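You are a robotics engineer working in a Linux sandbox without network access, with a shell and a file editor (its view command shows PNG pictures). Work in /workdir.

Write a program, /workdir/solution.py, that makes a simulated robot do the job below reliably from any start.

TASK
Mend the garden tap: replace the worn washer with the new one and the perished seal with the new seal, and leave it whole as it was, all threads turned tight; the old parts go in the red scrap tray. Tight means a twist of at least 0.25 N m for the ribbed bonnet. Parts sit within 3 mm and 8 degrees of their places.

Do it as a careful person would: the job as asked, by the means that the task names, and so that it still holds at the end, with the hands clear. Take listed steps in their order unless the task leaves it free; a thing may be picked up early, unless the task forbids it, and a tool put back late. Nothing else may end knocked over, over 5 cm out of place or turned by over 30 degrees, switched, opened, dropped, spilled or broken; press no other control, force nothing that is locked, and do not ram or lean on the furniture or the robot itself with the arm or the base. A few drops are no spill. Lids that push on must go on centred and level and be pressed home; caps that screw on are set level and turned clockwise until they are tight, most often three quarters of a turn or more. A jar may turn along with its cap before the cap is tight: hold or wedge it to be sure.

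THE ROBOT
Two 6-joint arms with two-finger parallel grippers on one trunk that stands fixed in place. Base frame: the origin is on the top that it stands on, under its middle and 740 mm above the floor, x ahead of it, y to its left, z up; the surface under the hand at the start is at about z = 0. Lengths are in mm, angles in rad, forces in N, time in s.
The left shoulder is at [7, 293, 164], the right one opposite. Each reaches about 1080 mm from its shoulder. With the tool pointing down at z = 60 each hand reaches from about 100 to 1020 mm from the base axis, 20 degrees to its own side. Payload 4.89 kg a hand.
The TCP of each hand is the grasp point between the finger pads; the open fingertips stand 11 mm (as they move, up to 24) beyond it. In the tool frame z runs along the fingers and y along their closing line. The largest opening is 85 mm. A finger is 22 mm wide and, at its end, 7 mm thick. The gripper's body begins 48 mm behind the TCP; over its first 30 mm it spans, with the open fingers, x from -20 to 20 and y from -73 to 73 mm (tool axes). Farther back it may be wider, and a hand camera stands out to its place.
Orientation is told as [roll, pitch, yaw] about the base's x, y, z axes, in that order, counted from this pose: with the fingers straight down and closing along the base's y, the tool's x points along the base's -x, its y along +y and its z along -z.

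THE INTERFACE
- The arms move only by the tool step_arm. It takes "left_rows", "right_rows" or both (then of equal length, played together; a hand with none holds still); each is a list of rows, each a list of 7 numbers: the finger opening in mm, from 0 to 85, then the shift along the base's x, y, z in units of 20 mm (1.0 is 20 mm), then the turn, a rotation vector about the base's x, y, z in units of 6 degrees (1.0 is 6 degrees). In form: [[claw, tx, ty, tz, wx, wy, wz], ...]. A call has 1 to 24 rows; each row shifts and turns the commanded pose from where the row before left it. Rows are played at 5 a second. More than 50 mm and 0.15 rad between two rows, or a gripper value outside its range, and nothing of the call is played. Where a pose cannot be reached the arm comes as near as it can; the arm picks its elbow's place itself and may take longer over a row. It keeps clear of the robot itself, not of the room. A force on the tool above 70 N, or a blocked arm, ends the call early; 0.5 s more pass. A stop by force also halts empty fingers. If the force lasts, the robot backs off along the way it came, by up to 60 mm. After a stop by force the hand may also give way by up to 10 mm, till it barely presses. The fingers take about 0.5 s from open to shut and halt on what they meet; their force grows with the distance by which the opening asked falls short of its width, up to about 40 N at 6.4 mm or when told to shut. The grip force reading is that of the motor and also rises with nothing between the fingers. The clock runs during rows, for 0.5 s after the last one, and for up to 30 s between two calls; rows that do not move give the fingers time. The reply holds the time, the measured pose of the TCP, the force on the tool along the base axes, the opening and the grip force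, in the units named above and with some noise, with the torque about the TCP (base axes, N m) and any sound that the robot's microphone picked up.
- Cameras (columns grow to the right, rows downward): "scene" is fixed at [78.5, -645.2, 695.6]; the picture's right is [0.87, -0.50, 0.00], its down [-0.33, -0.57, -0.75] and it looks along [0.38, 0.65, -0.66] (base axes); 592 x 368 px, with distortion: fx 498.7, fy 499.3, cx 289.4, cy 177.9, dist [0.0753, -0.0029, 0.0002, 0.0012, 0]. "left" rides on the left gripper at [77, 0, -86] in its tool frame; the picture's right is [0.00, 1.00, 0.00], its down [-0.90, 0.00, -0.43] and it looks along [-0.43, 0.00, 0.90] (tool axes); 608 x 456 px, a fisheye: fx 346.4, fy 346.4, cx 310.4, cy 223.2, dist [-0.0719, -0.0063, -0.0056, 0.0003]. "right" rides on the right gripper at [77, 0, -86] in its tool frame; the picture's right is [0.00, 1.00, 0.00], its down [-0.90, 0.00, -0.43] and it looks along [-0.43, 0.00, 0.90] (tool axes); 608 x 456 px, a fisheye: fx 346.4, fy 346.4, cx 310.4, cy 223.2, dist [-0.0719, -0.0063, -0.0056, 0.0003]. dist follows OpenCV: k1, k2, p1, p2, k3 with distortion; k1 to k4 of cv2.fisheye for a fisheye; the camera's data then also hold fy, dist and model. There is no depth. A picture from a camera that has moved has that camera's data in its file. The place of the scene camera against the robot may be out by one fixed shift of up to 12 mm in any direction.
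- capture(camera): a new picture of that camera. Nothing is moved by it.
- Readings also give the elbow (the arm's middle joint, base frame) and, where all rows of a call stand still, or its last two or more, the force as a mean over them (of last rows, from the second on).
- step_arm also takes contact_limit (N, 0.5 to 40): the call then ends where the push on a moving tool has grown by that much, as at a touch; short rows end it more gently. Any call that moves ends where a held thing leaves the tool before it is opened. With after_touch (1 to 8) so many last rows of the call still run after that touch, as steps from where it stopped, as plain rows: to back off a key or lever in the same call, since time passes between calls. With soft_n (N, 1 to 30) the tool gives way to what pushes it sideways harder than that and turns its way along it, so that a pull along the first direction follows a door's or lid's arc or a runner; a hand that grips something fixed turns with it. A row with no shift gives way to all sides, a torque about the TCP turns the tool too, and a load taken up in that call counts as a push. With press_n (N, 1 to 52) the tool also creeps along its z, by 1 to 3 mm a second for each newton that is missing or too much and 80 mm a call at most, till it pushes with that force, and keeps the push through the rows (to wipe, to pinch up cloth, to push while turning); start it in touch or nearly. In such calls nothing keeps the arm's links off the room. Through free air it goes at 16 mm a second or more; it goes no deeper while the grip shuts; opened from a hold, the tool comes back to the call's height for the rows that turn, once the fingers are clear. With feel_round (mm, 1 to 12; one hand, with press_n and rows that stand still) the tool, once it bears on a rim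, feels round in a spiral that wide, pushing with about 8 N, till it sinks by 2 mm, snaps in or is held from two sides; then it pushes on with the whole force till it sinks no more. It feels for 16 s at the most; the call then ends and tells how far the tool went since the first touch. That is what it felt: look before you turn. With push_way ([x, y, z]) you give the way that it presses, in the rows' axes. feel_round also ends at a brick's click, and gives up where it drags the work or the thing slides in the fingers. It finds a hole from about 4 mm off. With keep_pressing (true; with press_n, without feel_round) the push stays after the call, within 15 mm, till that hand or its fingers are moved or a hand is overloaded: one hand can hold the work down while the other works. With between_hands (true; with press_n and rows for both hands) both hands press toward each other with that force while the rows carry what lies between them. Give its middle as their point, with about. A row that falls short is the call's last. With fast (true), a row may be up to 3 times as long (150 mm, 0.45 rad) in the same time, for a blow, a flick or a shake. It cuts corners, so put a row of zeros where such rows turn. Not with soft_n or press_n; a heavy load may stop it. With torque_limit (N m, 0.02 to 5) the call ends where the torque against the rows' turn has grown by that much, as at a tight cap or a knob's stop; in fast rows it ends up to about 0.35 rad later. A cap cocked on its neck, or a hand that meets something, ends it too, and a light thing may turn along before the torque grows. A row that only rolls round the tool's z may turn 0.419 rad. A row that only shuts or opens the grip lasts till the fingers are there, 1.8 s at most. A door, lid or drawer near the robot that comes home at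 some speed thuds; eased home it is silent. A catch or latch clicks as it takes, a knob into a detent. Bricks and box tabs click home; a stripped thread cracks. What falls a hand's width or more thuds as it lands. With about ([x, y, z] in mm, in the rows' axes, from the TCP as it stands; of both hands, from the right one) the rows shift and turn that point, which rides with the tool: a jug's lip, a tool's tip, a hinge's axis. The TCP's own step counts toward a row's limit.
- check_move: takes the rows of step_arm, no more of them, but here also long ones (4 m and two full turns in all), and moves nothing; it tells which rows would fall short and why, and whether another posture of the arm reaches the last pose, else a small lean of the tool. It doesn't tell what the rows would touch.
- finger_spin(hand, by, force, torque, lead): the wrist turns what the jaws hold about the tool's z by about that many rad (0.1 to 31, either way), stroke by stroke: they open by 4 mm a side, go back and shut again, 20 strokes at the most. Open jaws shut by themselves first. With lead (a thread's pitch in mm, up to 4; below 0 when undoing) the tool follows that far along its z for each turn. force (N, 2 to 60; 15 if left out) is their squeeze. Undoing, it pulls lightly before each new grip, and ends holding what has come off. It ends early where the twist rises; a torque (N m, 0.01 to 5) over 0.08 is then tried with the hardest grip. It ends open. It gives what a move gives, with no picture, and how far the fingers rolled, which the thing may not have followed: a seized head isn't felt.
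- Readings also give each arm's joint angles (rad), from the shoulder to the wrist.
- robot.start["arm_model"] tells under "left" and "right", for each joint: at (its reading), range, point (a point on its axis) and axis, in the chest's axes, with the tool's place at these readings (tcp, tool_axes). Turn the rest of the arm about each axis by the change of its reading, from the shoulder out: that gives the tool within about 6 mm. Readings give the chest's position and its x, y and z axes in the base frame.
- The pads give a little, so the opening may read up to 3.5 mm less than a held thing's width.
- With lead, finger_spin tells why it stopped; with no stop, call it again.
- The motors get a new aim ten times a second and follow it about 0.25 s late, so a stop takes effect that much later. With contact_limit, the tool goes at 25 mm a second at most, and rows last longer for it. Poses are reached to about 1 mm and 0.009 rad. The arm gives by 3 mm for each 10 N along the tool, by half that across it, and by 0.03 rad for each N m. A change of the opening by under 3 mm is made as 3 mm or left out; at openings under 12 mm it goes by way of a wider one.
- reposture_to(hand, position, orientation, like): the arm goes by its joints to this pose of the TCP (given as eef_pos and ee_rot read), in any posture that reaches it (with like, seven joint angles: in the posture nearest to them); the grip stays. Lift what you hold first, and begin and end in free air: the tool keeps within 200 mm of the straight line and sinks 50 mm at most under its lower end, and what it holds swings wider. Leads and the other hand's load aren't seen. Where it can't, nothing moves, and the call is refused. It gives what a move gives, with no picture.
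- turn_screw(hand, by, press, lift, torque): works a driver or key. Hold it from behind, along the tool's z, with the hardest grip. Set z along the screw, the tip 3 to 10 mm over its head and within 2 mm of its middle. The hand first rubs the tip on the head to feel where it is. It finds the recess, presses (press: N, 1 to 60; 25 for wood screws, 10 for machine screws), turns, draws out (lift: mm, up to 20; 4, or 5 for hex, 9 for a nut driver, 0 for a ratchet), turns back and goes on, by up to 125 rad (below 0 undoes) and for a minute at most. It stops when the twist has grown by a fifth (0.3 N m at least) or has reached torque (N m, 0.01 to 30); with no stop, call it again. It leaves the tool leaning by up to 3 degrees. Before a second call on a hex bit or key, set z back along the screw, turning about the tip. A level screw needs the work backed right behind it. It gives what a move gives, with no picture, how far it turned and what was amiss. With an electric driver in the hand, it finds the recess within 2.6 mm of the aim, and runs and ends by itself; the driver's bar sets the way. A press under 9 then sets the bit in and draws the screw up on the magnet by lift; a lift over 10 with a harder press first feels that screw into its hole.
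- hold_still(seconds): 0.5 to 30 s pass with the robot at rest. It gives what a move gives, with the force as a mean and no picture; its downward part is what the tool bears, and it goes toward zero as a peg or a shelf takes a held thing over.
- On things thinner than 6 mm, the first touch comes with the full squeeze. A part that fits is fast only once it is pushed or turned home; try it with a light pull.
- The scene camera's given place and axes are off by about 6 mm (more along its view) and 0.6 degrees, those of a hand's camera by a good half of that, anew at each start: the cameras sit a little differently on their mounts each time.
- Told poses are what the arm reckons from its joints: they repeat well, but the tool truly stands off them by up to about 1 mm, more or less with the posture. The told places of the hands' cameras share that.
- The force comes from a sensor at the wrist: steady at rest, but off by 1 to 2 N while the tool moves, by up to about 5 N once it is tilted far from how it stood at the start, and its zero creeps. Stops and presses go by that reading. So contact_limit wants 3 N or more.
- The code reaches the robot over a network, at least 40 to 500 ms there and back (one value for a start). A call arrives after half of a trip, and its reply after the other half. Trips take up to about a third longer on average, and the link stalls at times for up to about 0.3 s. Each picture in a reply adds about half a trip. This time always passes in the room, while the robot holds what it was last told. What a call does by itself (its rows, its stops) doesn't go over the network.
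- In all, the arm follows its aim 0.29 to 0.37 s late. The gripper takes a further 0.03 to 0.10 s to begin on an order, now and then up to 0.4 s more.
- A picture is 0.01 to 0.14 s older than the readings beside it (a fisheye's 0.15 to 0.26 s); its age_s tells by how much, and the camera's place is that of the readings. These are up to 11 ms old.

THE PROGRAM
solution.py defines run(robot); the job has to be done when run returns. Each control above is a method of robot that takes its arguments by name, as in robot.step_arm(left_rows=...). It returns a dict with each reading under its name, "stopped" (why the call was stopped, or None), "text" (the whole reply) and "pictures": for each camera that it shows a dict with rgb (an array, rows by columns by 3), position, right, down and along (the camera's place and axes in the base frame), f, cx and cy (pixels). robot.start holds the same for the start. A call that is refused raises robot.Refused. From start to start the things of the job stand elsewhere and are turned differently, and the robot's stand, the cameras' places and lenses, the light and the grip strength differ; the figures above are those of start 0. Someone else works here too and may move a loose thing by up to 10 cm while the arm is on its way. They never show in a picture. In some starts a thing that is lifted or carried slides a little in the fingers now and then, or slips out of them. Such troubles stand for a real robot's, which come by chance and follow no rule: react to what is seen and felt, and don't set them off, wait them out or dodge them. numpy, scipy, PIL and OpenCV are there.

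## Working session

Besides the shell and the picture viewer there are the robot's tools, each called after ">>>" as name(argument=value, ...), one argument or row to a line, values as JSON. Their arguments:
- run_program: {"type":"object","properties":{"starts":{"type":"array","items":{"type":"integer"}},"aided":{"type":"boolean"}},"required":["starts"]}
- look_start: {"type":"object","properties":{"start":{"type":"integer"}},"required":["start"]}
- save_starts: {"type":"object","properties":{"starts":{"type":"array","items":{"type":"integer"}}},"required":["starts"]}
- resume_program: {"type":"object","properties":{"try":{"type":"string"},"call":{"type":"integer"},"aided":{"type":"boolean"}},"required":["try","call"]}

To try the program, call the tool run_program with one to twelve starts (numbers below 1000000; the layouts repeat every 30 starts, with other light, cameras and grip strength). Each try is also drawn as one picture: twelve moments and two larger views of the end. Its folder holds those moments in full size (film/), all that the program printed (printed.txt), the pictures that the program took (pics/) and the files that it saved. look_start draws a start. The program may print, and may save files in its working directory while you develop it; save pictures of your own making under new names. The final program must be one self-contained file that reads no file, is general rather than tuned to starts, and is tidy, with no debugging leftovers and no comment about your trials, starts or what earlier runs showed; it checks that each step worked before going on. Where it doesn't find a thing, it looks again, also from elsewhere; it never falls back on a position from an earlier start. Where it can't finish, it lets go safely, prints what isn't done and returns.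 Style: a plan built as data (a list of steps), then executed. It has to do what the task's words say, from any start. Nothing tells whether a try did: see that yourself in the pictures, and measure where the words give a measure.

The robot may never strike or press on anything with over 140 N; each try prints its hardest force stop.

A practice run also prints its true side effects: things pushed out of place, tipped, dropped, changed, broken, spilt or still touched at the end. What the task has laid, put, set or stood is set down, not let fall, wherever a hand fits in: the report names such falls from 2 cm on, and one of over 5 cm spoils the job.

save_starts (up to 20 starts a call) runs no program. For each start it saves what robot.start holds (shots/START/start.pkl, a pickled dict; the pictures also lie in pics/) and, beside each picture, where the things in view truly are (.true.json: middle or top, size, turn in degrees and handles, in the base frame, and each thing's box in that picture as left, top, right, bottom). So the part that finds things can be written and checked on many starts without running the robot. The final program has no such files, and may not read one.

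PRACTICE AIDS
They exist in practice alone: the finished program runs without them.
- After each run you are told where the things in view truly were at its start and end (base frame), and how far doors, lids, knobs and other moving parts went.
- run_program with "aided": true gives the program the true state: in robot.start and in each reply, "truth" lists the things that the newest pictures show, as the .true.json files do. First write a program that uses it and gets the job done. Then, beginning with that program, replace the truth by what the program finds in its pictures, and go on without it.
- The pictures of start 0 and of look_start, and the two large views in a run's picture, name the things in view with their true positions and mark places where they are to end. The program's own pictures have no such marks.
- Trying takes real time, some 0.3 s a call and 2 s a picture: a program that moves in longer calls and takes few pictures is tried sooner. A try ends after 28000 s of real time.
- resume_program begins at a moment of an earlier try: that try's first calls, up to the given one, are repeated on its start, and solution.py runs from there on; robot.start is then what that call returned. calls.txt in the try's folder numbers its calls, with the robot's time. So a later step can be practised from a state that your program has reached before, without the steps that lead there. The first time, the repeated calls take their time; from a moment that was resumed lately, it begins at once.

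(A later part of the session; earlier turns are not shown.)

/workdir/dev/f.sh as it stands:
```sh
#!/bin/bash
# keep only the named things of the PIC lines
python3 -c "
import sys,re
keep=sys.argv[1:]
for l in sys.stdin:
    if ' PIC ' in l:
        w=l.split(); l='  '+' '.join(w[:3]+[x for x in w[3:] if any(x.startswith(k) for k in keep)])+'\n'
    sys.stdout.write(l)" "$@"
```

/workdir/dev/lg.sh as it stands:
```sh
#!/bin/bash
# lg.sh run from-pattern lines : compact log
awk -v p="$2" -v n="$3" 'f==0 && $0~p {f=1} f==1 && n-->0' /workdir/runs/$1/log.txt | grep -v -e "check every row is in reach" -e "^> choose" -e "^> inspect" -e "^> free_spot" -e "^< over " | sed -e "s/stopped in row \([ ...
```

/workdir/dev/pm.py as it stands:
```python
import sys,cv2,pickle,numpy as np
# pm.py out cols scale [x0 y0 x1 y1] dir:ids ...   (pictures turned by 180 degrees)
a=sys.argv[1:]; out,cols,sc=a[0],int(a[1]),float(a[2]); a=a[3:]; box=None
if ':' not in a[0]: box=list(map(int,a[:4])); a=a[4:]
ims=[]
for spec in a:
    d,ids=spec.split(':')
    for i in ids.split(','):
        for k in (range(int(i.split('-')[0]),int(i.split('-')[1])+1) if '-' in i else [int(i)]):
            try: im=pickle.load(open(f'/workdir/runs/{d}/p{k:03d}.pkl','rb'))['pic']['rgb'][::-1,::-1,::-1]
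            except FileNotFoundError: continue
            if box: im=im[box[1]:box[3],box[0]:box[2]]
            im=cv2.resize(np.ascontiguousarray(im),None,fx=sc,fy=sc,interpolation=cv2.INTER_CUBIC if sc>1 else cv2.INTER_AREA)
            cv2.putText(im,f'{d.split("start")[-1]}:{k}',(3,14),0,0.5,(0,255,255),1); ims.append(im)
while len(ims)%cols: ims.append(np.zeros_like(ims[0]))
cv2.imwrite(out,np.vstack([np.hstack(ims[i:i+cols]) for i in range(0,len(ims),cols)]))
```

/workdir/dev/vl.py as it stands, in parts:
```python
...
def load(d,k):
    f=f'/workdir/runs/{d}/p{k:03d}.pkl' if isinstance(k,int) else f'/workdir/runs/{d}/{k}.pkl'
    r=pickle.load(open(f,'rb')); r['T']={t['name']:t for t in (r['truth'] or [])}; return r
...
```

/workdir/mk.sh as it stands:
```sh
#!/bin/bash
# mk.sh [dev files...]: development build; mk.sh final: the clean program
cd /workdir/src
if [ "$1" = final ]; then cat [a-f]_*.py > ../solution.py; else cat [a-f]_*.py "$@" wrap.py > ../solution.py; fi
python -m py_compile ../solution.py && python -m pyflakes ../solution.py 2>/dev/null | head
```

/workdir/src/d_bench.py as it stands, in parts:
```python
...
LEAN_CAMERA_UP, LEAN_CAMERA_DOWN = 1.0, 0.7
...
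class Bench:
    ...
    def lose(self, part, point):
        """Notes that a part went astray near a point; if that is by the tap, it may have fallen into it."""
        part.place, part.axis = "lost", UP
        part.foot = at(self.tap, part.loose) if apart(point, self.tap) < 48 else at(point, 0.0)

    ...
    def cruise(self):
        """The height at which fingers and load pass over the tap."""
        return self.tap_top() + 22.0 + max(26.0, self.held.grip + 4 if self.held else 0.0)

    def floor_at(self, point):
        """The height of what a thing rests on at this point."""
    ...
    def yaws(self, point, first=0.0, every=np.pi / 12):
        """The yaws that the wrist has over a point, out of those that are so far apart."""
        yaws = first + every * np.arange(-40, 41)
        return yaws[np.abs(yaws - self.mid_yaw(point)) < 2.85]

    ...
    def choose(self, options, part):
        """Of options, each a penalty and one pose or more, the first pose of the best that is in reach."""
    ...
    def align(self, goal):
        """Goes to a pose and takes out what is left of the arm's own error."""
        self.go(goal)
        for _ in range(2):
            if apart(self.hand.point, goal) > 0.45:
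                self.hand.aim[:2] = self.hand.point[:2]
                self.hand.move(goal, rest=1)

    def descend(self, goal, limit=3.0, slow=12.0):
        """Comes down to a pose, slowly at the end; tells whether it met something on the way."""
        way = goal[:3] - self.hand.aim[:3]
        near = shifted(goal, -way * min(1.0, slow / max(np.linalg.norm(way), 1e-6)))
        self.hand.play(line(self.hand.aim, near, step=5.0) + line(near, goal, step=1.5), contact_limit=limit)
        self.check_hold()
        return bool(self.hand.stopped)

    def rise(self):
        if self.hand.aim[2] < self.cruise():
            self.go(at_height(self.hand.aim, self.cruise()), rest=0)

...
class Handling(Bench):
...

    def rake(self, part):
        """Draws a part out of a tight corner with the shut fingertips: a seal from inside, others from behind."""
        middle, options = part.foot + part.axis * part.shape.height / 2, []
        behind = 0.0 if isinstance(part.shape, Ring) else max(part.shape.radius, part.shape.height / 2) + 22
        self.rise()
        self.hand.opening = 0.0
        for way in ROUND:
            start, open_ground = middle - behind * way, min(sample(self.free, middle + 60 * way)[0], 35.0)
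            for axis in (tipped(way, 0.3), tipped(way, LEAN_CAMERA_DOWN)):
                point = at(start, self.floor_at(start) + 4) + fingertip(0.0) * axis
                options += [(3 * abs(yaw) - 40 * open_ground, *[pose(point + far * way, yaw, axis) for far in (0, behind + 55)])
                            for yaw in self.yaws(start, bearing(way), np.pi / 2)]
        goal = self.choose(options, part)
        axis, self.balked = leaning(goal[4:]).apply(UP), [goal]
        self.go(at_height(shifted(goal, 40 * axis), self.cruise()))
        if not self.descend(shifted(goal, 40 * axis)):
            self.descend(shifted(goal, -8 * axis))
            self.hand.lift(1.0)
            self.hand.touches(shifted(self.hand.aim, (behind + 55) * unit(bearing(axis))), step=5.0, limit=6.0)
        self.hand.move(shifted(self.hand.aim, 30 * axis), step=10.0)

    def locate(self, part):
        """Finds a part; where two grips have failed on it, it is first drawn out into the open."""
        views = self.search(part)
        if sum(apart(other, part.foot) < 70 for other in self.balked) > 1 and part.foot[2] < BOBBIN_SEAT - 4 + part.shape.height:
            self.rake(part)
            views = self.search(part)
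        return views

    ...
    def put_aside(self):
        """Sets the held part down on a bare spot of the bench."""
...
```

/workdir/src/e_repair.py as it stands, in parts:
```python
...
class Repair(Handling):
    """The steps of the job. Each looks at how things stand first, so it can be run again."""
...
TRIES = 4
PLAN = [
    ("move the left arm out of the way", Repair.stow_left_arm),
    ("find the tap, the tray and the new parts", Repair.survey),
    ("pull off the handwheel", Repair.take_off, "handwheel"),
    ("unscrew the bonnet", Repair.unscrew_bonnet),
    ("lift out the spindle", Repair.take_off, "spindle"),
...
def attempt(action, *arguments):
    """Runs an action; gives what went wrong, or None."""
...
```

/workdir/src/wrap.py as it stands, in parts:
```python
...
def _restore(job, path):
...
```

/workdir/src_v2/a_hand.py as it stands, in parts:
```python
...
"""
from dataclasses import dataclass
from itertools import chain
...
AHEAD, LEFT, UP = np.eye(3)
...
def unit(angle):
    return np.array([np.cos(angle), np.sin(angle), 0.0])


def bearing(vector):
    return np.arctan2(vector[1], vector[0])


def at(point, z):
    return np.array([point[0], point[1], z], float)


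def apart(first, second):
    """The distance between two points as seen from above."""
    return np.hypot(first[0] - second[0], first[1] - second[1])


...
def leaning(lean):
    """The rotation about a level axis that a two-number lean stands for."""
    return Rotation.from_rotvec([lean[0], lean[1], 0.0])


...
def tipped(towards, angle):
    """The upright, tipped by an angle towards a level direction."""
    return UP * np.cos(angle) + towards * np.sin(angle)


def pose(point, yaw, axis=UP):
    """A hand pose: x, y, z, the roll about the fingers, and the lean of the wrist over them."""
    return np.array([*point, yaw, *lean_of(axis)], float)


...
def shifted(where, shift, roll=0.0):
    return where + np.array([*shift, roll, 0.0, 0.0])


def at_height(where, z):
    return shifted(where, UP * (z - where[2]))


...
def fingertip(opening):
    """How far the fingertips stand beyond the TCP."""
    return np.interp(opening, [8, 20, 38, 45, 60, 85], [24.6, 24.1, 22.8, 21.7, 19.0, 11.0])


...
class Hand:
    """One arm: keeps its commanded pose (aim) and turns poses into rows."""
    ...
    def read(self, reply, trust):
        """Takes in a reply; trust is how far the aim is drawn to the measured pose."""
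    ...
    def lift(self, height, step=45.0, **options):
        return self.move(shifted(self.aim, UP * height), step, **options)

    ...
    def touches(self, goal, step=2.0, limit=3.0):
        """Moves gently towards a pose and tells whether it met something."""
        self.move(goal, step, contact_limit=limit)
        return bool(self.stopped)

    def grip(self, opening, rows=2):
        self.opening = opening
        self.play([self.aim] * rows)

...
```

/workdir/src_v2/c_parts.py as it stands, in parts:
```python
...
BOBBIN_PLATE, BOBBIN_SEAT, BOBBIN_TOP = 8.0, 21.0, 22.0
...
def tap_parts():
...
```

```bash
cd /workdir && python - <<'E'
p='src/d_bench.py'; s=open(p).read()
a='''        if sum(apart(other, part.foot) < 70 for other in self.balked) > 1 and part.foot[2] < BOBBIN_SEAT - 4 + part.shape.height:
'''
b='''        low = part.place == "bench" and (part.toppled or part.foot[2] < BOBBIN_SEAT - 4)
        if low and sum(apart(other, part.foot) < 70 for other in self.balked) > 1:
'''
assert a in s; open(p,'w').write(s.replace(a,b))
E
sed -n 238,250p runs/057_start209/log.txt | cut -c1-160; sed -n 140,152p runs/057_start209/calls.txt | cut -c1-140
cat > src/x3.py <<'E'

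def dev_run(robot):
    s = int(os.getcwd().split('start')[-1]); run_, call, name, first, last = CASES[s]
    job = Repair.__new__(Repair); job.robot = robot; job.hand = Hand(robot, 'right'); job.parts = tap_parts()
    aim = job.hand.aim.copy()
    _restore(job, f'/workdir/runs/{run_}_start{s}/state{call:03d}.pkl')
    job.hand.aim = aim; job.held = None; job.balked = []
    if name: job.lose(job.parts[name], job.hand.point)
    for title, action, *arguments in PLAN[first:last]:
        for _ in range(TRIES):
            trouble = attempt(action, job, *arguments)
            if trouble is None: break
            print(title, trouble)
            if attempt(job.recover): attempt(job.let_go)
import os
CASES = {209: ('057', 131, 'worn washer', 6, 7)}
E
./mk.sh x3.py
```

```text
  #140 check every row is in reach
< choose [317.08, -108.86, 48.0, 0.0, 0.0, 0.2]
  #141 step11 t276 [316.4, -109.1, 178.6] [0.002, 0.202, 0.0] F [0.7, -0.4, -0.7] Tz 0.01 w 24.4  ['heard: thud']
DROP worn washer [316.4, -109.1, 178.6]
  #142 step2 t277 [316.5, -109.1, 178.5] [0.002, 0.202, 0.0] F [0.5, -0.4, -1.1] Tz 0.01 w 0.0  
  #143 step2 t279 [316.5, -109.1, 178.5] [0.002, 0.202, 0.0] F [0.3, -0.2, -0.9] Tz 0.01 w 24.1  
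<! over Trouble('the worn washer slipped out of the fingers')
<! put_in_tray Trouble('the worn washer slipped out of the fingers')
<! scrap_worn_washer Trouble('the worn washer slipped out of the fingers')
> recover [] 
> scrap_worn_washer [] 
> search ['worn washer'] 
> study ['worn washer', [312.99, -109.01, 0.0]] 
140 272.4 s check_move
141 275.6 s step_arm
142 277.1 s step_arm
143 278.7 s step_arm
144 279.1 s check_move
145 283.5 s step_arm
146 284.0 s capture
147 284.7 s check_move
148 287.1 s step_arm
149 287.4 s capture
150 288.0 s check_move
151 290.4 s step_arm
152 290.9 s capture
```

>>> resume_program(
  try="057_start209",
  call=143,
  aided=true,
)

```text
start 209: the program ran to its end; ended at 1217 s after 582 calls; force stops 2, the hardest at 70 N; side effects: tap washer worn was dropped, not set down; picture: runs/058_start209/film.png
truly, at the start (base frame, mm): new washer middle [397.0, -203.0, 16.0], turned 33.0 degrees; new seal middle [238.0, -329.0, 21.0], turned -128.0 degrees; brass spindle middle [218.0, -150.0, 125.0], turned -90.0 degrees; ribbed bonnet middle [218.0, -150.0, 110.0], turned -90.0 degrees; blue handwheel middle [218.0, -150.0, 152.0], turned -90.0 degrees; perished seal middle [218.0, -150.0, 90.0], turned -90.0 degrees; tap scrap top [311.0, -141.0, 4.0], turned 85.0 degrees; garden tap leaflet middle [578.0, -84.0, 133.0], turned -82.0 degrees; lid middle [628.0, 330.0, 153.0], turned -90.0 degrees
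truly, at the end (base frame, mm): new washer middle [397.0, -203.0, 16.0], turned 33.0 degrees; new seal middle [239.0, -328.0, 22.0], turned -131.0 degrees; brass spindle middle [309.0, -4.0, 30.0], turned 0.0 degrees; ribbed bonnet middle [328.0, -264.0, 19.0], turned 59.0 degrees; blue handwheel middle [117.0, -104.0, 11.0], turned 7.0 degrees; worn washer middle [136.0, -87.0, 8.0], turned -158.0 degrees; perished seal middle [218.0, -150.0, 90.0], turned -90.0 degrees; tap scrap top [311.0, -141.0, 4.0], turned 85.0 degrees; garden tap leaflet middle [578.0, -84.0, 133.0], turned -82.0 degrees; red scrap tray middle [311.0, -141.0, 11.0], turned 85.0 degrees; lid middle [628.0, 330.0, 153.0], turned -90.0 degrees
put the worn washer in the scrap tray the worn washer could not be picked up
put the worn washer in the scrap tray the worn washer is not to be seen
put the worn washer in the scrap tray the worn washer is not to be seen
put the worn washer in the scrap tray the worn washer is not to be seen
```

```bash
cd /workdir && dev/lg.sh 058_start209 'study' 150 190 | dev/f.sh worwash | grep -v "^> search\|^< search\|^< study\|^> recognise\|^< recognise" | cut -c1-190
```

```text
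> study ['worn washer',[316.5,-109.0,0.0]] 
  #2 step17 t284 [316.9,-109.5,155.4] [~,-2.091] F [-0.2,-0.4,-0.3] Tz 0.02 w 70.0  
  #3 PIC 1
  #5 step7 t287 [316.4,-110.0,156.2] [~,0.0] F [0.0,-0.9,-0.5] Tz 0.02 w 70.0  
  #6 PIC 2 worwash[157,-114,7]/103
  #8 step7 t291 [316.4,-108.8,156.3] [~,2.094] F [-0.6,-0.6,0.1] Tz 0.01 w 70.0  
  #9 PIC 3 worwash[157,-114,7]/103
   AT worn washer lost [ 316.5 -109.    16.5] tilt 0 way 0 
  #11 step16 t296 [316.1,-108.5,330.5] [~,0.0] F [-0.4,-0.3,-0.6] Tz 0.0 w 85.1  
  #12 PIC 4 worwash[157,-114,7]/103
> study ['worn washer',[157.09,-116.35,0.0]] 
  #14 step9 t300 [157.2,-115.8,156.0] [~,-1.049] F [-0.1,-0.5,-0.1] Tz 0.01 w 70.0  
  #15 PIC 5 worwash[157,-114,7]/103
  #17 step7 t303 [157.4,-115.8,155.8] [~,1.051] F [0.0,-0.5,-0.5] Tz 0.01 w 70.0  
  #18 PIC 6 worwash[157,-114,7]/103
  #20 step7 t307 [157.3,-115.7,155.6] [~,3.14] F [0.0,-0.6,-0.3] Tz 0.0 w 70.0  
  #21 PIC 7 worwash[157,-114,7]/103
   AT worn washer bench [ 156.3  -114.64    7.34] tilt 102 way -71 [sc 0.90 al 1.00 seen 0.87 ov 0.77]
> fetch ['worn washer'] 
> locate ['worn washer'] 
> study ['worn washer',[150.92,-99.43,10.77]] 
  #22 step1 t310 [157.3,-115.6,156.7] [~,3.138] F [-0.5,-1.0,-0.4] Tz 0.01 w 70.0  
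  #24 step2 t312 [151.3,-99.5,156.0] [~,3.138] F [-0.4,-0.9,-0.5] Tz 0.01 w 70.0  
  #25 PIC 8 worwash[157,-114,7]/103
  #27 step7 t315 [151.3,-99.6,155.9] [~,1.047] F [-0.5,-1.1,-0.5] Tz 0.02 w 70.0  
  #28 PIC 9 worwash[157,-114,7]/103
  #30 step7 t318 [151.5,-99.4,155.8] [~,-1.049] F [-0.5,0.0,-0.5] Tz 0.0 w 70.0  
  #31 PIC 10 worwash[157,-114,7]/103
   AT worn washer bench [ 156.57 -115.19    7.34] tilt 102 way -72 [sc 0.88 al 1.00 seen 0.87 ov 0.77]
< locate ['View','View','View']
> turn_up ['worn washer'] 
  #32 step1 t322 [151.4,-99.4,155.7] [~,-1.045] F [-0.2,0.0,-0.8] Tz 0.01 w 70.0  
< choose [158.86,-122.16,25.6,-1.25,0.0,0.0]
  #34 step3 t324 [158.7,-122.0,156.4] [~,-1.251] F [-0.4,-0.4,-0.3] Tz 0.0 w 23.5  
  #35 step24 t330 [158.9,-122.1,39.2] [~,-1.251] F [-0.2,-0.6,-0.2] Tz 0.02 w 23.5 {cl: 3.0} ['TOUCH 24']
  #36 step1 t331 [158.5,-122.3,40.7] [~,-1.251] F [-0.4,-0.1,-0.5] Tz 0.02 w 23.5  
> grasp ['worn washer'] 
  #37 step2 t333 [158.6,-122.3,40.8] [~,-1.251] F [0.0,-0.1,-0.7] Tz 0.02 w 0.0  
  #38 step2 t334 [158.6,-122.3,40.8] [~,-1.251] F [-0.2,-0.3,-0.8] Tz 0.02 w 24.1  
< grasp False
> locate ['worn washer'] 
> study ['worn washer',[151.53,-99.86,10.77]] 
  #39 step3 t336 [158.5,-122.6,155.8] [~,-1.251] F [-0.6,0.0,-0.9] Tz 0.0 w 24.1  
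  #41 step3 t338 [151.7,-99.4,155.9] [~,-1.045] F [-0.2,-0.4,-0.1] Tz 0.0 w 70.0  
  #42 PIC 11 worwash[157,-114,7]/103
  #44 step7 t341 [151.4,-99.6,155.6] [~,1.051] F [-0.4,-0.8,-0.3] Tz 0.0 w 70.0  
  #45 PIC 12 worwash[157,-114,7]/103
  #47 step7 t345 [151.5,-99.3,155.6] [~,3.14] F [-0.8,-0.7,-0.8] Tz 0.01 w 70.0  
  #48 PIC 13 worwash[157,-114,7]/103
   AT worn washer bench [ 156.56 -114.98    7.34] tilt 102 way -71 [sc 0.88 al 1.00 seen 0.87 ov 0.77]
< locate ['View','View','View']
> turn_up ['worn washer'] 
  #49 step1 t348 [151.5,-99.3,155.6] [~,3.138] F [-0.6,-0.7,-0.9] Tz 0.01 w 70.0  
< choose [158.96,-121.91,25.6,-1.24,0.0,0.0]
  #51 step24 t354 [156.5,-116.5,156.4] [~,-0.145] F [-0.4,0.0,0.1] Tz 0.01 w 24.4  
  #52 step9 t357 [158.4,-122.4,156.3] [~,-1.237] F [-0.4,-0.3,-1.0] Tz 0.01 w 24.4  
  #53 step2 t358 [158.9,-121.6,156.3] [~,-1.236] F [-0.4,-0.2,-0.9] Tz 0.01 w 24.4  
  #54 step24 t364 [159.0,-121.7,41.0] [~,-1.236] F [-0.1,-0.3,-0.8] Tz 0.02 w 24.4 {cl: 3.0} ['stopped in row 24 (right hand): the force on the tool passed its limit at 70 N (the readings ar
  #55 step1 t365 [158.8,-121.4,43.2] [~,-1.236] F [-0.5,0.2,-0.4] Tz 0.01 w 24.4  
> grasp ['worn washer'] 
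  #56 step2 t367 [158.8,-121.4,43.1] [~,-1.236] F [-0.5,0.3,-0.6] Tz 0.02 w 0.0  
  #57 step2 t369 [158.8,-121.4,43.1] [~,-1.236] F [-0.5,0.2,-0.5] Tz 0.01 w 24.1  
< grasp False
> locate ['worn washer'] 
> study ['worn washer',[151.28,-99.73,10.77]] 
  #58 step3 t370 [159.1,-121.4,156.5] [~,-1.236] F [-0.4,-0.3,-0.6] Tz 0.01 w 24.1  
  #60 step3 t372 [151.3,-99.3,156.1] [~,-1.049] F [-0.2,-0.4,-0.4] Tz 0.02 w 70.0  
  #61 PIC 14 worwash[157,-114,7]/103
  #63 step7 t376 [151.1,-99.5,155.9] [~,1.051] F [0.0,-0.5,-0.4] Tz 0.02 w 70.0  
  #64 PIC 15 worwash[157,-114,7]/103
  #66 step7 t380 [150.8,-99.6,156.1] [~,3.138] F [-0.3,-0.7,-0.2] Tz 0.01 w 70.0  
  #67 PIC 16 worwash[157,-114,7]/103
   AT worn washer bench [ 156.32 -114.96    7.34] tilt 102 way -71 [sc 0.88 al 1.00 seen 0.86 ov 0.77]
> rake ['worn washer'] 
  #69 check right hand would fall short: row 5,6 (row 5: the arm would meet the robot's body; short by 84.0 mm and 0.0 rad; another posture of the arm reaches th
  #70 check right hand would fall short: row 2,3 (row 2: the arm would meet the robot's body; short by 99.0 mm and 0.0 rad; no clear posture reaches the last pos
  #71 check right hand would fall short: row 3,4 (row 3: the arm would meet the robot's body; short by 98.0 mm and 0.0 rad; no clear posture reaches the last pos
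< choose [156.32,-146.19,27.5,0.0,-0.3,0.0]
  #74 step24 t390 [155.7,-134.2,156.3] [-0.299,0.002,-0.002] F [-0.2,0.6,0.4] Tz 0.02 w 0.0  
  #75 step24 t395 [156.1,-133.9,67.8] [-0.299,0.002,0.0] F [0.0,0.1,0.5] Tz 0.02 w 0.0 {cl: 3.0} 
  #76 step1 t397 [155.9,-134.1,66.5] [-0.299,0.002,0.0] F [0.1,0.1,0.5] Tz 0.01 w 0.0 {cl: 3.0} 
  #77 step16 t401 [155.6,-146.9,23.5] [-0.299,0.002,0.0] F [-0.1,0.1,0.6] Tz 0.03 w 0.0 {cl: 3.0} ['TOUCH 16']
  #78 step1 t402 [155.8,-146.9,24.6] [-0.299,0.002,0.0] F [-0.4,0.0,0.2] Tz 0.03 w 0.0  
  #79 step19 t404 [155.5,-125.6,24.4] [-0.299,0.002,0.0] F [0.1,0.5,0.5] Tz 0.0 w 0.0 {cl: 6.0} ['TOUCH 6l']
  #80 step3 t406 [155.7,-116.5,53.3] [-0.299,0.002,0.0] F [-0.5,-0.1,0.0] Tz 0.03 w 0.0  
> study ['worn washer',[151.01,-99.72,10.77]] 
  #81 step3 t407 [155.6,-116.3,156.3] [-0.297,0.0,0.0] F [0.2,-0.5,-0.3] Tz -0.01 w 0.0  
  #83 step9 t410 [151.5,-99.0,156.2] [~,-1.046] F [-0.2,-0.3,-0.7] Tz 0.02 w 70.8  
  #84 PIC 17 worwash[156,-99,8]/103
  #86 step7 t414 [150.9,-99.9,155.7] [~,1.045] F [-0.3,-0.3,-0.8] Tz 0.01 w 70.8  
  #87 PIC 18 worwash[156,-99,8]/103
  #89 step7 t418 [150.9,-99.8,155.6] [~,-3.14] F [-0.3,-0.5,-0.7] Tz 0.02 w 70.8  
  #90 PIC 19 worwash[156,-99,8]/103
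   AT worn washer bench [155.01 -99.47   7.34] tilt 102 way -65 [sc 0.89 al 1.00 seen 0.88 ov 0.77]
< locate ['View','View','View']
> turn_up ['worn washer'] 
  #91 step1 t421 [150.7,-99.7,156.9] [~,-3.142] F [-0.5,-0.2,-0.9] Tz 0.01 w 70.8  
```

```bash
cd /workdir && dev/lg.sh 058_start209 '#91 ' 420 190 | dev/f.sh worwash | grep -B0 -A0 "^< choose\|TOUCH\|70 N\|AT worn\|^> rake\|^< grasp\|^<!\|check right" | cut -c1-170 | head -70; python dev/pm.py v/a.png 3 0.7 058_start209:17-19
```

```text
< choose [158.09,-106.14,25.6,-1.14,0.0,0.0]
--
  #95 step24 t435 [157.2,-106.0,46.2] [~,-1.139] F [-0.9,0.2,0.4] Tz 0.02 w 24.1 {cl: 3.0} ['TOUCH 24']
--
< grasp False
--
   AT worn washer bench [ 155.1  -100.01    7.34] tilt 102 way -65 [sc 0.88 al 1.00 seen 0.87 ov 0.76]
--
> rake ['worn washer'] 
  #110 check right hand would fall short: row 5,6 (row 5: the arm would meet the robot's body; short by 76.0 mm and 0.0 rad; another posture of the arm reaches th
  #111 check right hand would fall short: row 2,3 (row 2: the arm would meet the robot's body; short by 77.0 mm and 0.0 rad; no clear posture reaches the last pos
  #113 check right hand would fall short: row 5,6 (row 5: the arm would meet the robot's body; short by 60.0 mm and 0.0 rad; another posture of the arm reaches th
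< choose [170.71,-127.06,27.5,0.52,-0.26,-0.15]
--
  #119 step17 t471 [170.6,-126.3,33.4] [-0.3,0.002,0.52] F [-0.2,0.1,1.3] Tz 0.02 w 0.0 {cl: 3.0} ['TOUCH 10']
--
  #121 step19 t475 [152.2,-95.1,35.2] [-0.3,0.002,0.518] F [-0.8,-0.3,1.7] Tz 0.02 w 0.0 {cl: 6.0} ['TOUCH 9l']
--
   AT worn washer bench [152.43 -95.25   7.34] tilt 102 way -63 [sc 0.85 al 1.00 seen 0.91 ov 0.74]
--
< choose [155.74,-101.8,25.6,-1.1,0.0,0.0]
--
  #139 step24 t509 [156.7,-101.5,45.6] [~,-1.1] F [-0.1,0.1,0.9] Tz 0.0 w 23.5 {cl: 3.0} ['TOUCH 24']
--
< grasp False
--
   AT worn washer bench [152.44 -95.61   7.34] tilt 102 way -64 [sc 0.88 al 1.00 seen 0.88 ov 0.76]
--
> rake ['worn washer'] 
  #154 check right hand would fall short: row 5,6 (row 5: the arm would meet the robot's body; short by 75.0 mm and 0.0 rad; another posture of the arm reaches th
  #155 check right hand would fall short: row 2,3 (row 2: the arm would meet the robot's body; short by 66.0 mm and 0.0 rad; no clear posture reaches the last pos
< choose [179.49,-111.22,37.5,2.62,-0.15,-0.26]
--
  #160 step16 t540 [180.4,-112.3,35.6] [-0.002,0.302,2.615] F [-0.8,-0.4,0.5] Tz 0.03 w 0.0 {cl: 3.0} ['TOUCH 14']
--
  #162 step19 t544 [153.0,-96.4,37.4] [-0.002,0.302,2.615] F [-1.6,0.1,1.8] Tz 0.01 w 0.0 {cl: 6.0} ['TOUCH 8l']
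--
   AT worn washer bench [152.37 -95.39   7.34] tilt 102 way -64 [sc 0.87 al 1.00 seen 0.88 ov 0.76]
--
< choose [155.58,-101.99,25.6,-1.12,0.0,0.0]
--
  #177 step24 t568 [156.1,-102.2,45.5] [~,-1.113] F [-0.3,0.0,0.6] Tz 0.02 w 23.5 {cl: 3.0} ['TOUCH 24']
--
< grasp False
--
   AT worn washer bench [152.38 -95.6    7.34] tilt 102 way -64 [sc 0.88 al 1.00 seen 0.87 ov 0.76]
--
> rake ['worn washer'] 
--
  #193 check right hand would fall short: row 5,6 (row 5: the arm would meet the robot's body; short by 75.0 mm and 0.0 rad; another posture of the arm reaches th
< choose [167.99,-122.65,27.5,0.52,-0.26,-0.15]
--
  #199 step16 t603 [167.6,-121.6,33.6] [-0.297,0.0,0.522] F [-0.4,-0.4,1.2] Tz 0.05 w 0.0 {cl: 3.0} ['TOUCH 10']
--
  #201 step19 t607 [149.3,-91.4,35.3] [-0.297,0.0,0.522] F [-0.3,-0.7,2.6] Tz 0.03 w 0.0 {cl: 6.0} ['TOUCH 9l']
--
   AT worn washer bench [150.61 -92.24   7.34] tilt 102 way -64 [sc 0.86 al 1.00 seen 0.91 ov 0.74]
--
< choose [153.82,-98.84,25.6,-1.12,0.0,0.0]
--
  #218 step24 t641 [154.6,-99.1,45.5] [~,-1.125] F [0.0,-0.1,1.1] Tz 0.01 w 24.4 {cl: 3.0} ['TOUCH 24']
--
< grasp False
--
   AT worn washer bench [150.77 -92.49   7.34] tilt 102 way -65 [sc 0.87 al 1.00 seen 0.90 ov 0.76]
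--
> rake ['worn washer'] 
--
  #234 check right hand would fall short: row 5,6 (row 5: the arm would meet the robot's body; short by 72.0 mm and 0.0 rad; another posture of the arm reaches th
< choose [177.82,-108.11,37.5,2.62,-0.15,-0.26]
```

View /workdir/v/a.png

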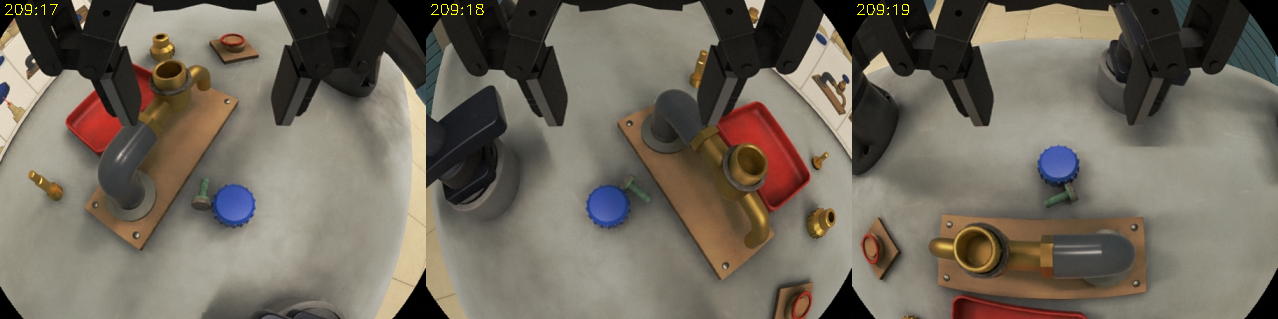

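```bash
cd /workdir && python - <<'E'
p='src/d_bench.py'; s=open(p).read()
i=s.index('    def rake(self'); j=s.index('    def locate(self')
s=s[:i]+'''    def winkle_out(self, part):
        """Takes a part in a tight corner any way that the fingers fit round it, and lays it on a bare spot."""
        hand, middle, options = self.hand, part.foot + part.axis * part.shape.height / 2, []
        self.rise()
        hand.opening = opening = max(2 * part.shape.radius, part.shape.height) + 12
        for yaw in self.yaws(middle, bearing(part.axis)):
            oblique = part.toppled * abs(np.sin(2 * (yaw - bearing(part.axis))))
            for lean in np.linspace(-LEAN_CAMERA_DOWN, LEAN_CAMERA_DOWN, 5):
                axis, tip = tipped(unit(yaw), lean), at(middle, self.floor_at(middle) + 1 + 11 * abs(np.sin(lean)))
                options.append((500 * abs(lean) + 1500 * oblique + 3 * abs(yaw), pose(tip + fingertip(30.0) * axis, yaw, axis)))
        goal = self.choose(options, part)
        back, part.place = 40 * leaning(goal[4:]).apply(UP), "lost"
        self.balked.append(goal)
        self.align(at_height(shifted(goal, back), self.cruise()))
        if self.descend(shifted(goal, back)) or self.descend(goal):
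            hand.lift(1.5)
        hand.grip(31.0 if isinstance(part.shape, Ring) else 0.0)
        if hand.width < 3 or hand.touches(shifted(hand.aim, back), step=5.0, limit=10.0):
            return hand.grip(opening)
        self.held = load = replace(part, width=hand.width, opening=opening)
        self.held_foot, self.held_axis = -fingertip(hand.width) * UP, UP
        self.put_aside()
        return self.lose(part, load.foot)

'''+s[j:]
s=s.replace('self.rake(part)','self.winkle_out(part)').replace('it is first drawn out into the open','it is first moved out into the open')
open(p,'w').write(s)
p='src/a_hand.py'; s=open(p).read()
s=s.replace('from dataclasses import dataclass','from dataclasses import dataclass, replace'); open(p,'w').write(s)
E
./mk.sh x3.py
```

```text
(no output)
```

>>> resume_program(
  try="057_start209",
  call=143,
  aided=true,
)

```text
start 209: the program ran to its end; ended at 567 s after 165 calls; force stops 0; side effects: none; picture: runs/059_start209/film.png
truly, at the start (base frame, mm): new washer middle [397.0, -203.0, 16.0], turned 33.0 degrees; new seal middle [238.0, -329.0, 21.0], turned -128.0 degrees; brass spindle middle [218.0, -150.0, 125.0], turned -90.0 degrees; ribbed bonnet middle [218.0, -150.0, 110.0], turned -90.0 degrees; blue handwheel middle [218.0, -150.0, 152.0], turned -90.0 degrees; perished seal middle [218.0, -150.0, 90.0], turned -90.0 degrees; tap scrap top [311.0, -141.0, 4.0], turned 85.0 degrees; garden tap leaflet middle [578.0, -84.0, 133.0], turned -82.0 degrees; lid middle [628.0, 330.0, 153.0], turned -90.0 degrees
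truly, at the end (base frame, mm): new washer middle [397.0, -203.0, 16.0], turned 33.0 degrees; new seal middle [239.0, -328.0, 22.0], turned -131.0 degrees; brass spindle middle [309.0, -4.0, 30.0], turned 0.0 degrees; ribbed bonnet middle [328.0, -264.0, 19.0], turned 59.0 degrees; blue handwheel middle [123.0, -101.0, 11.0], turned 1.0 degrees; worn washer middle [314.0, -109.0, 20.0], turned 170.0 degrees; perished seal middle [218.0, -150.0, 90.0], turned -90.0 degrees; tap scrap top [311.0, -141.0, 4.0], turned 85.0 degrees; red scrap tray middle [311.0, -141.0, 11.0], turned 85.0 degrees; single bobbin block middle [235.0, -328.0, 11.0], turned -129.0 degrees; garden tap leaflet middle [578.0, -84.0, 133.0], turned -82.0 degrees
```

```bash
cd /workdir && dev/lg.sh 059_start209 '> winkle' 60 170 | dev/f.sh worwash | cut -c1-170 | head -40; ./mk.sh x2.py
```

```text
> winkle_out ['worn washer'] 
  #68 step1 t382 [151.4,-99.6,155.7] [~,3.138] F [-0.5,-0.5,-0.7] Tz 0.01 w 70.0  
< choose [156.55,-115.06,24.38,0.07,0.0,0.0]
  #70 step23 t388 [155.4,-114.8,155.6] [~,0.073] F [-0.7,0.4,-0.2] Tz 0.01 w 44.8  
  #71 step2 t390 [156.8,-115.5,156.6] [~,0.075] F [-0.7,0.5,-0.6] Tz 0.01 w 44.8  
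  #72 step2 t391 [156.8,-115.5,156.6] [~,0.075] F [-0.4,0.3,-0.7] Tz 0.0 w 44.8  
  #73 step24 t397 [156.9,-115.1,64.8] [~,0.075] F [-0.1,-0.4,0.0] Tz 0.02 w 44.8 {cl: 3.0} 
  #74 step14 t401 [156.7,-115.4,24.5] [~,0.075] F [-1.0,0.2,0.0] Tz 0.03 w 44.8 {cl: 3.0} 
  #75 step2 t403 [156.6,-115.5,24.5] [~,0.075] F [-1.2,-0.6,2.0] Tz 0.04 w 34.4  
  #76 step8 t405 [157.2,-115.2,63.9] [~,0.075] F [-0.5,0.0,-0.7] Tz 0.01 w 34.4 {cl: 10.0} 
> put_aside [] 
< choose [216.0,40.0,23.06,-0.52,0.0,0.0]
  #78 step9 t409 [216.0,39.6,177.8] [~,-0.525] F [-0.2,-0.6,-0.4] Tz 0.01 w 34.4  
  #79 PIC 17 worwash[215,39,161]/103
> set_down [[216.0,40.0,23.06,-0.52,0.0,0.0],'bench'] 
  #80 step3 t411 [216.1,39.8,44.7] [~,-0.526] F [-0.4,-0.5,0.2] Tz 0.02 w 34.4  
  #81 step12 t414 [216.7,40.1,24.0] [~,-0.525] F [-0.6,-0.2,-0.4] Tz 0.03 w 34.4 {cl: 3.0} ['TOUCH 7l']
> release ['bench'] 
  #82 step2 t415 [216.7,40.1,23.9] [~,-0.525] F [-0.3,0.0,-0.4] Tz 0.03 w 44.8  
  #83 step5 t417 [216.5,39.7,65.1] [~,-0.525] F [-0.4,-0.2,-0.8] Tz 0.0 w 44.8  
> search ['worn washer'] 
> study ['worn washer',[216.61,40.18,0.0]] 
  #84 step3 t419 [216.2,39.4,156.3] [~,-0.525] F [0.1,-0.2,-0.6] Tz 0.0 w 44.8  
  #86 step4 t421 [216.1,40.0,135.1] [~,-1.045] F [-0.5,-0.2,-0.2] Tz 0.02 w 70.0  
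  #87 PIC 18 worwash[208,41,8]/103
  #89 step9 t425 [216.3,40.4,134.8] [~,1.047] F [-0.3,0.1,-0.1] Tz 0.02 w 70.0  
  #90 PIC 19 worwash[208,41,8]/103
  #92 step9 t429 [216.2,40.4,135.1] [~,-3.137] F [-0.6,-0.1,-0.4] Tz 0.01 w 70.0  
  #93 PIC 20 worwash[208,41,8]/103
> recognise [['View','View','View'],'worn washer',[216.61,40.18,0.0]] 
< recognise ('FIT',[208.65,56.23,12.03],[-0.1,-0.98,-0.16],99.26,0.8,1.0,0.99)
< study ['View','View','View']
   AT worn washer bench [207.06  40.02   9.37] tilt 99 way -96 [sc 0.80 al 1.00 seen 0.99 ov 0.70]
< search ['View','View','View']
< locate ['View','View','View']
> turn_up ['worn washer'] 
  #94 step1 t432 [216.3,40.6,155.8] [~,-3.138] F [-0.7,-0.1,-0.2] Tz 0.0 w 70.0  
< choose [206.34,32.65,27.77,-1.67,0.0,0.0]
  #96 step24 t438 [208.5,35.5,155.2] [~,-0.155] F [-0.7,-0.2,-0.5] Tz 0.01 w 23.5  
  #97 step12 t442 [206.4,33.2,155.9] [~,-1.671] F [-0.4,0.0,-0.2] Tz 0.01 w 23.5  
```

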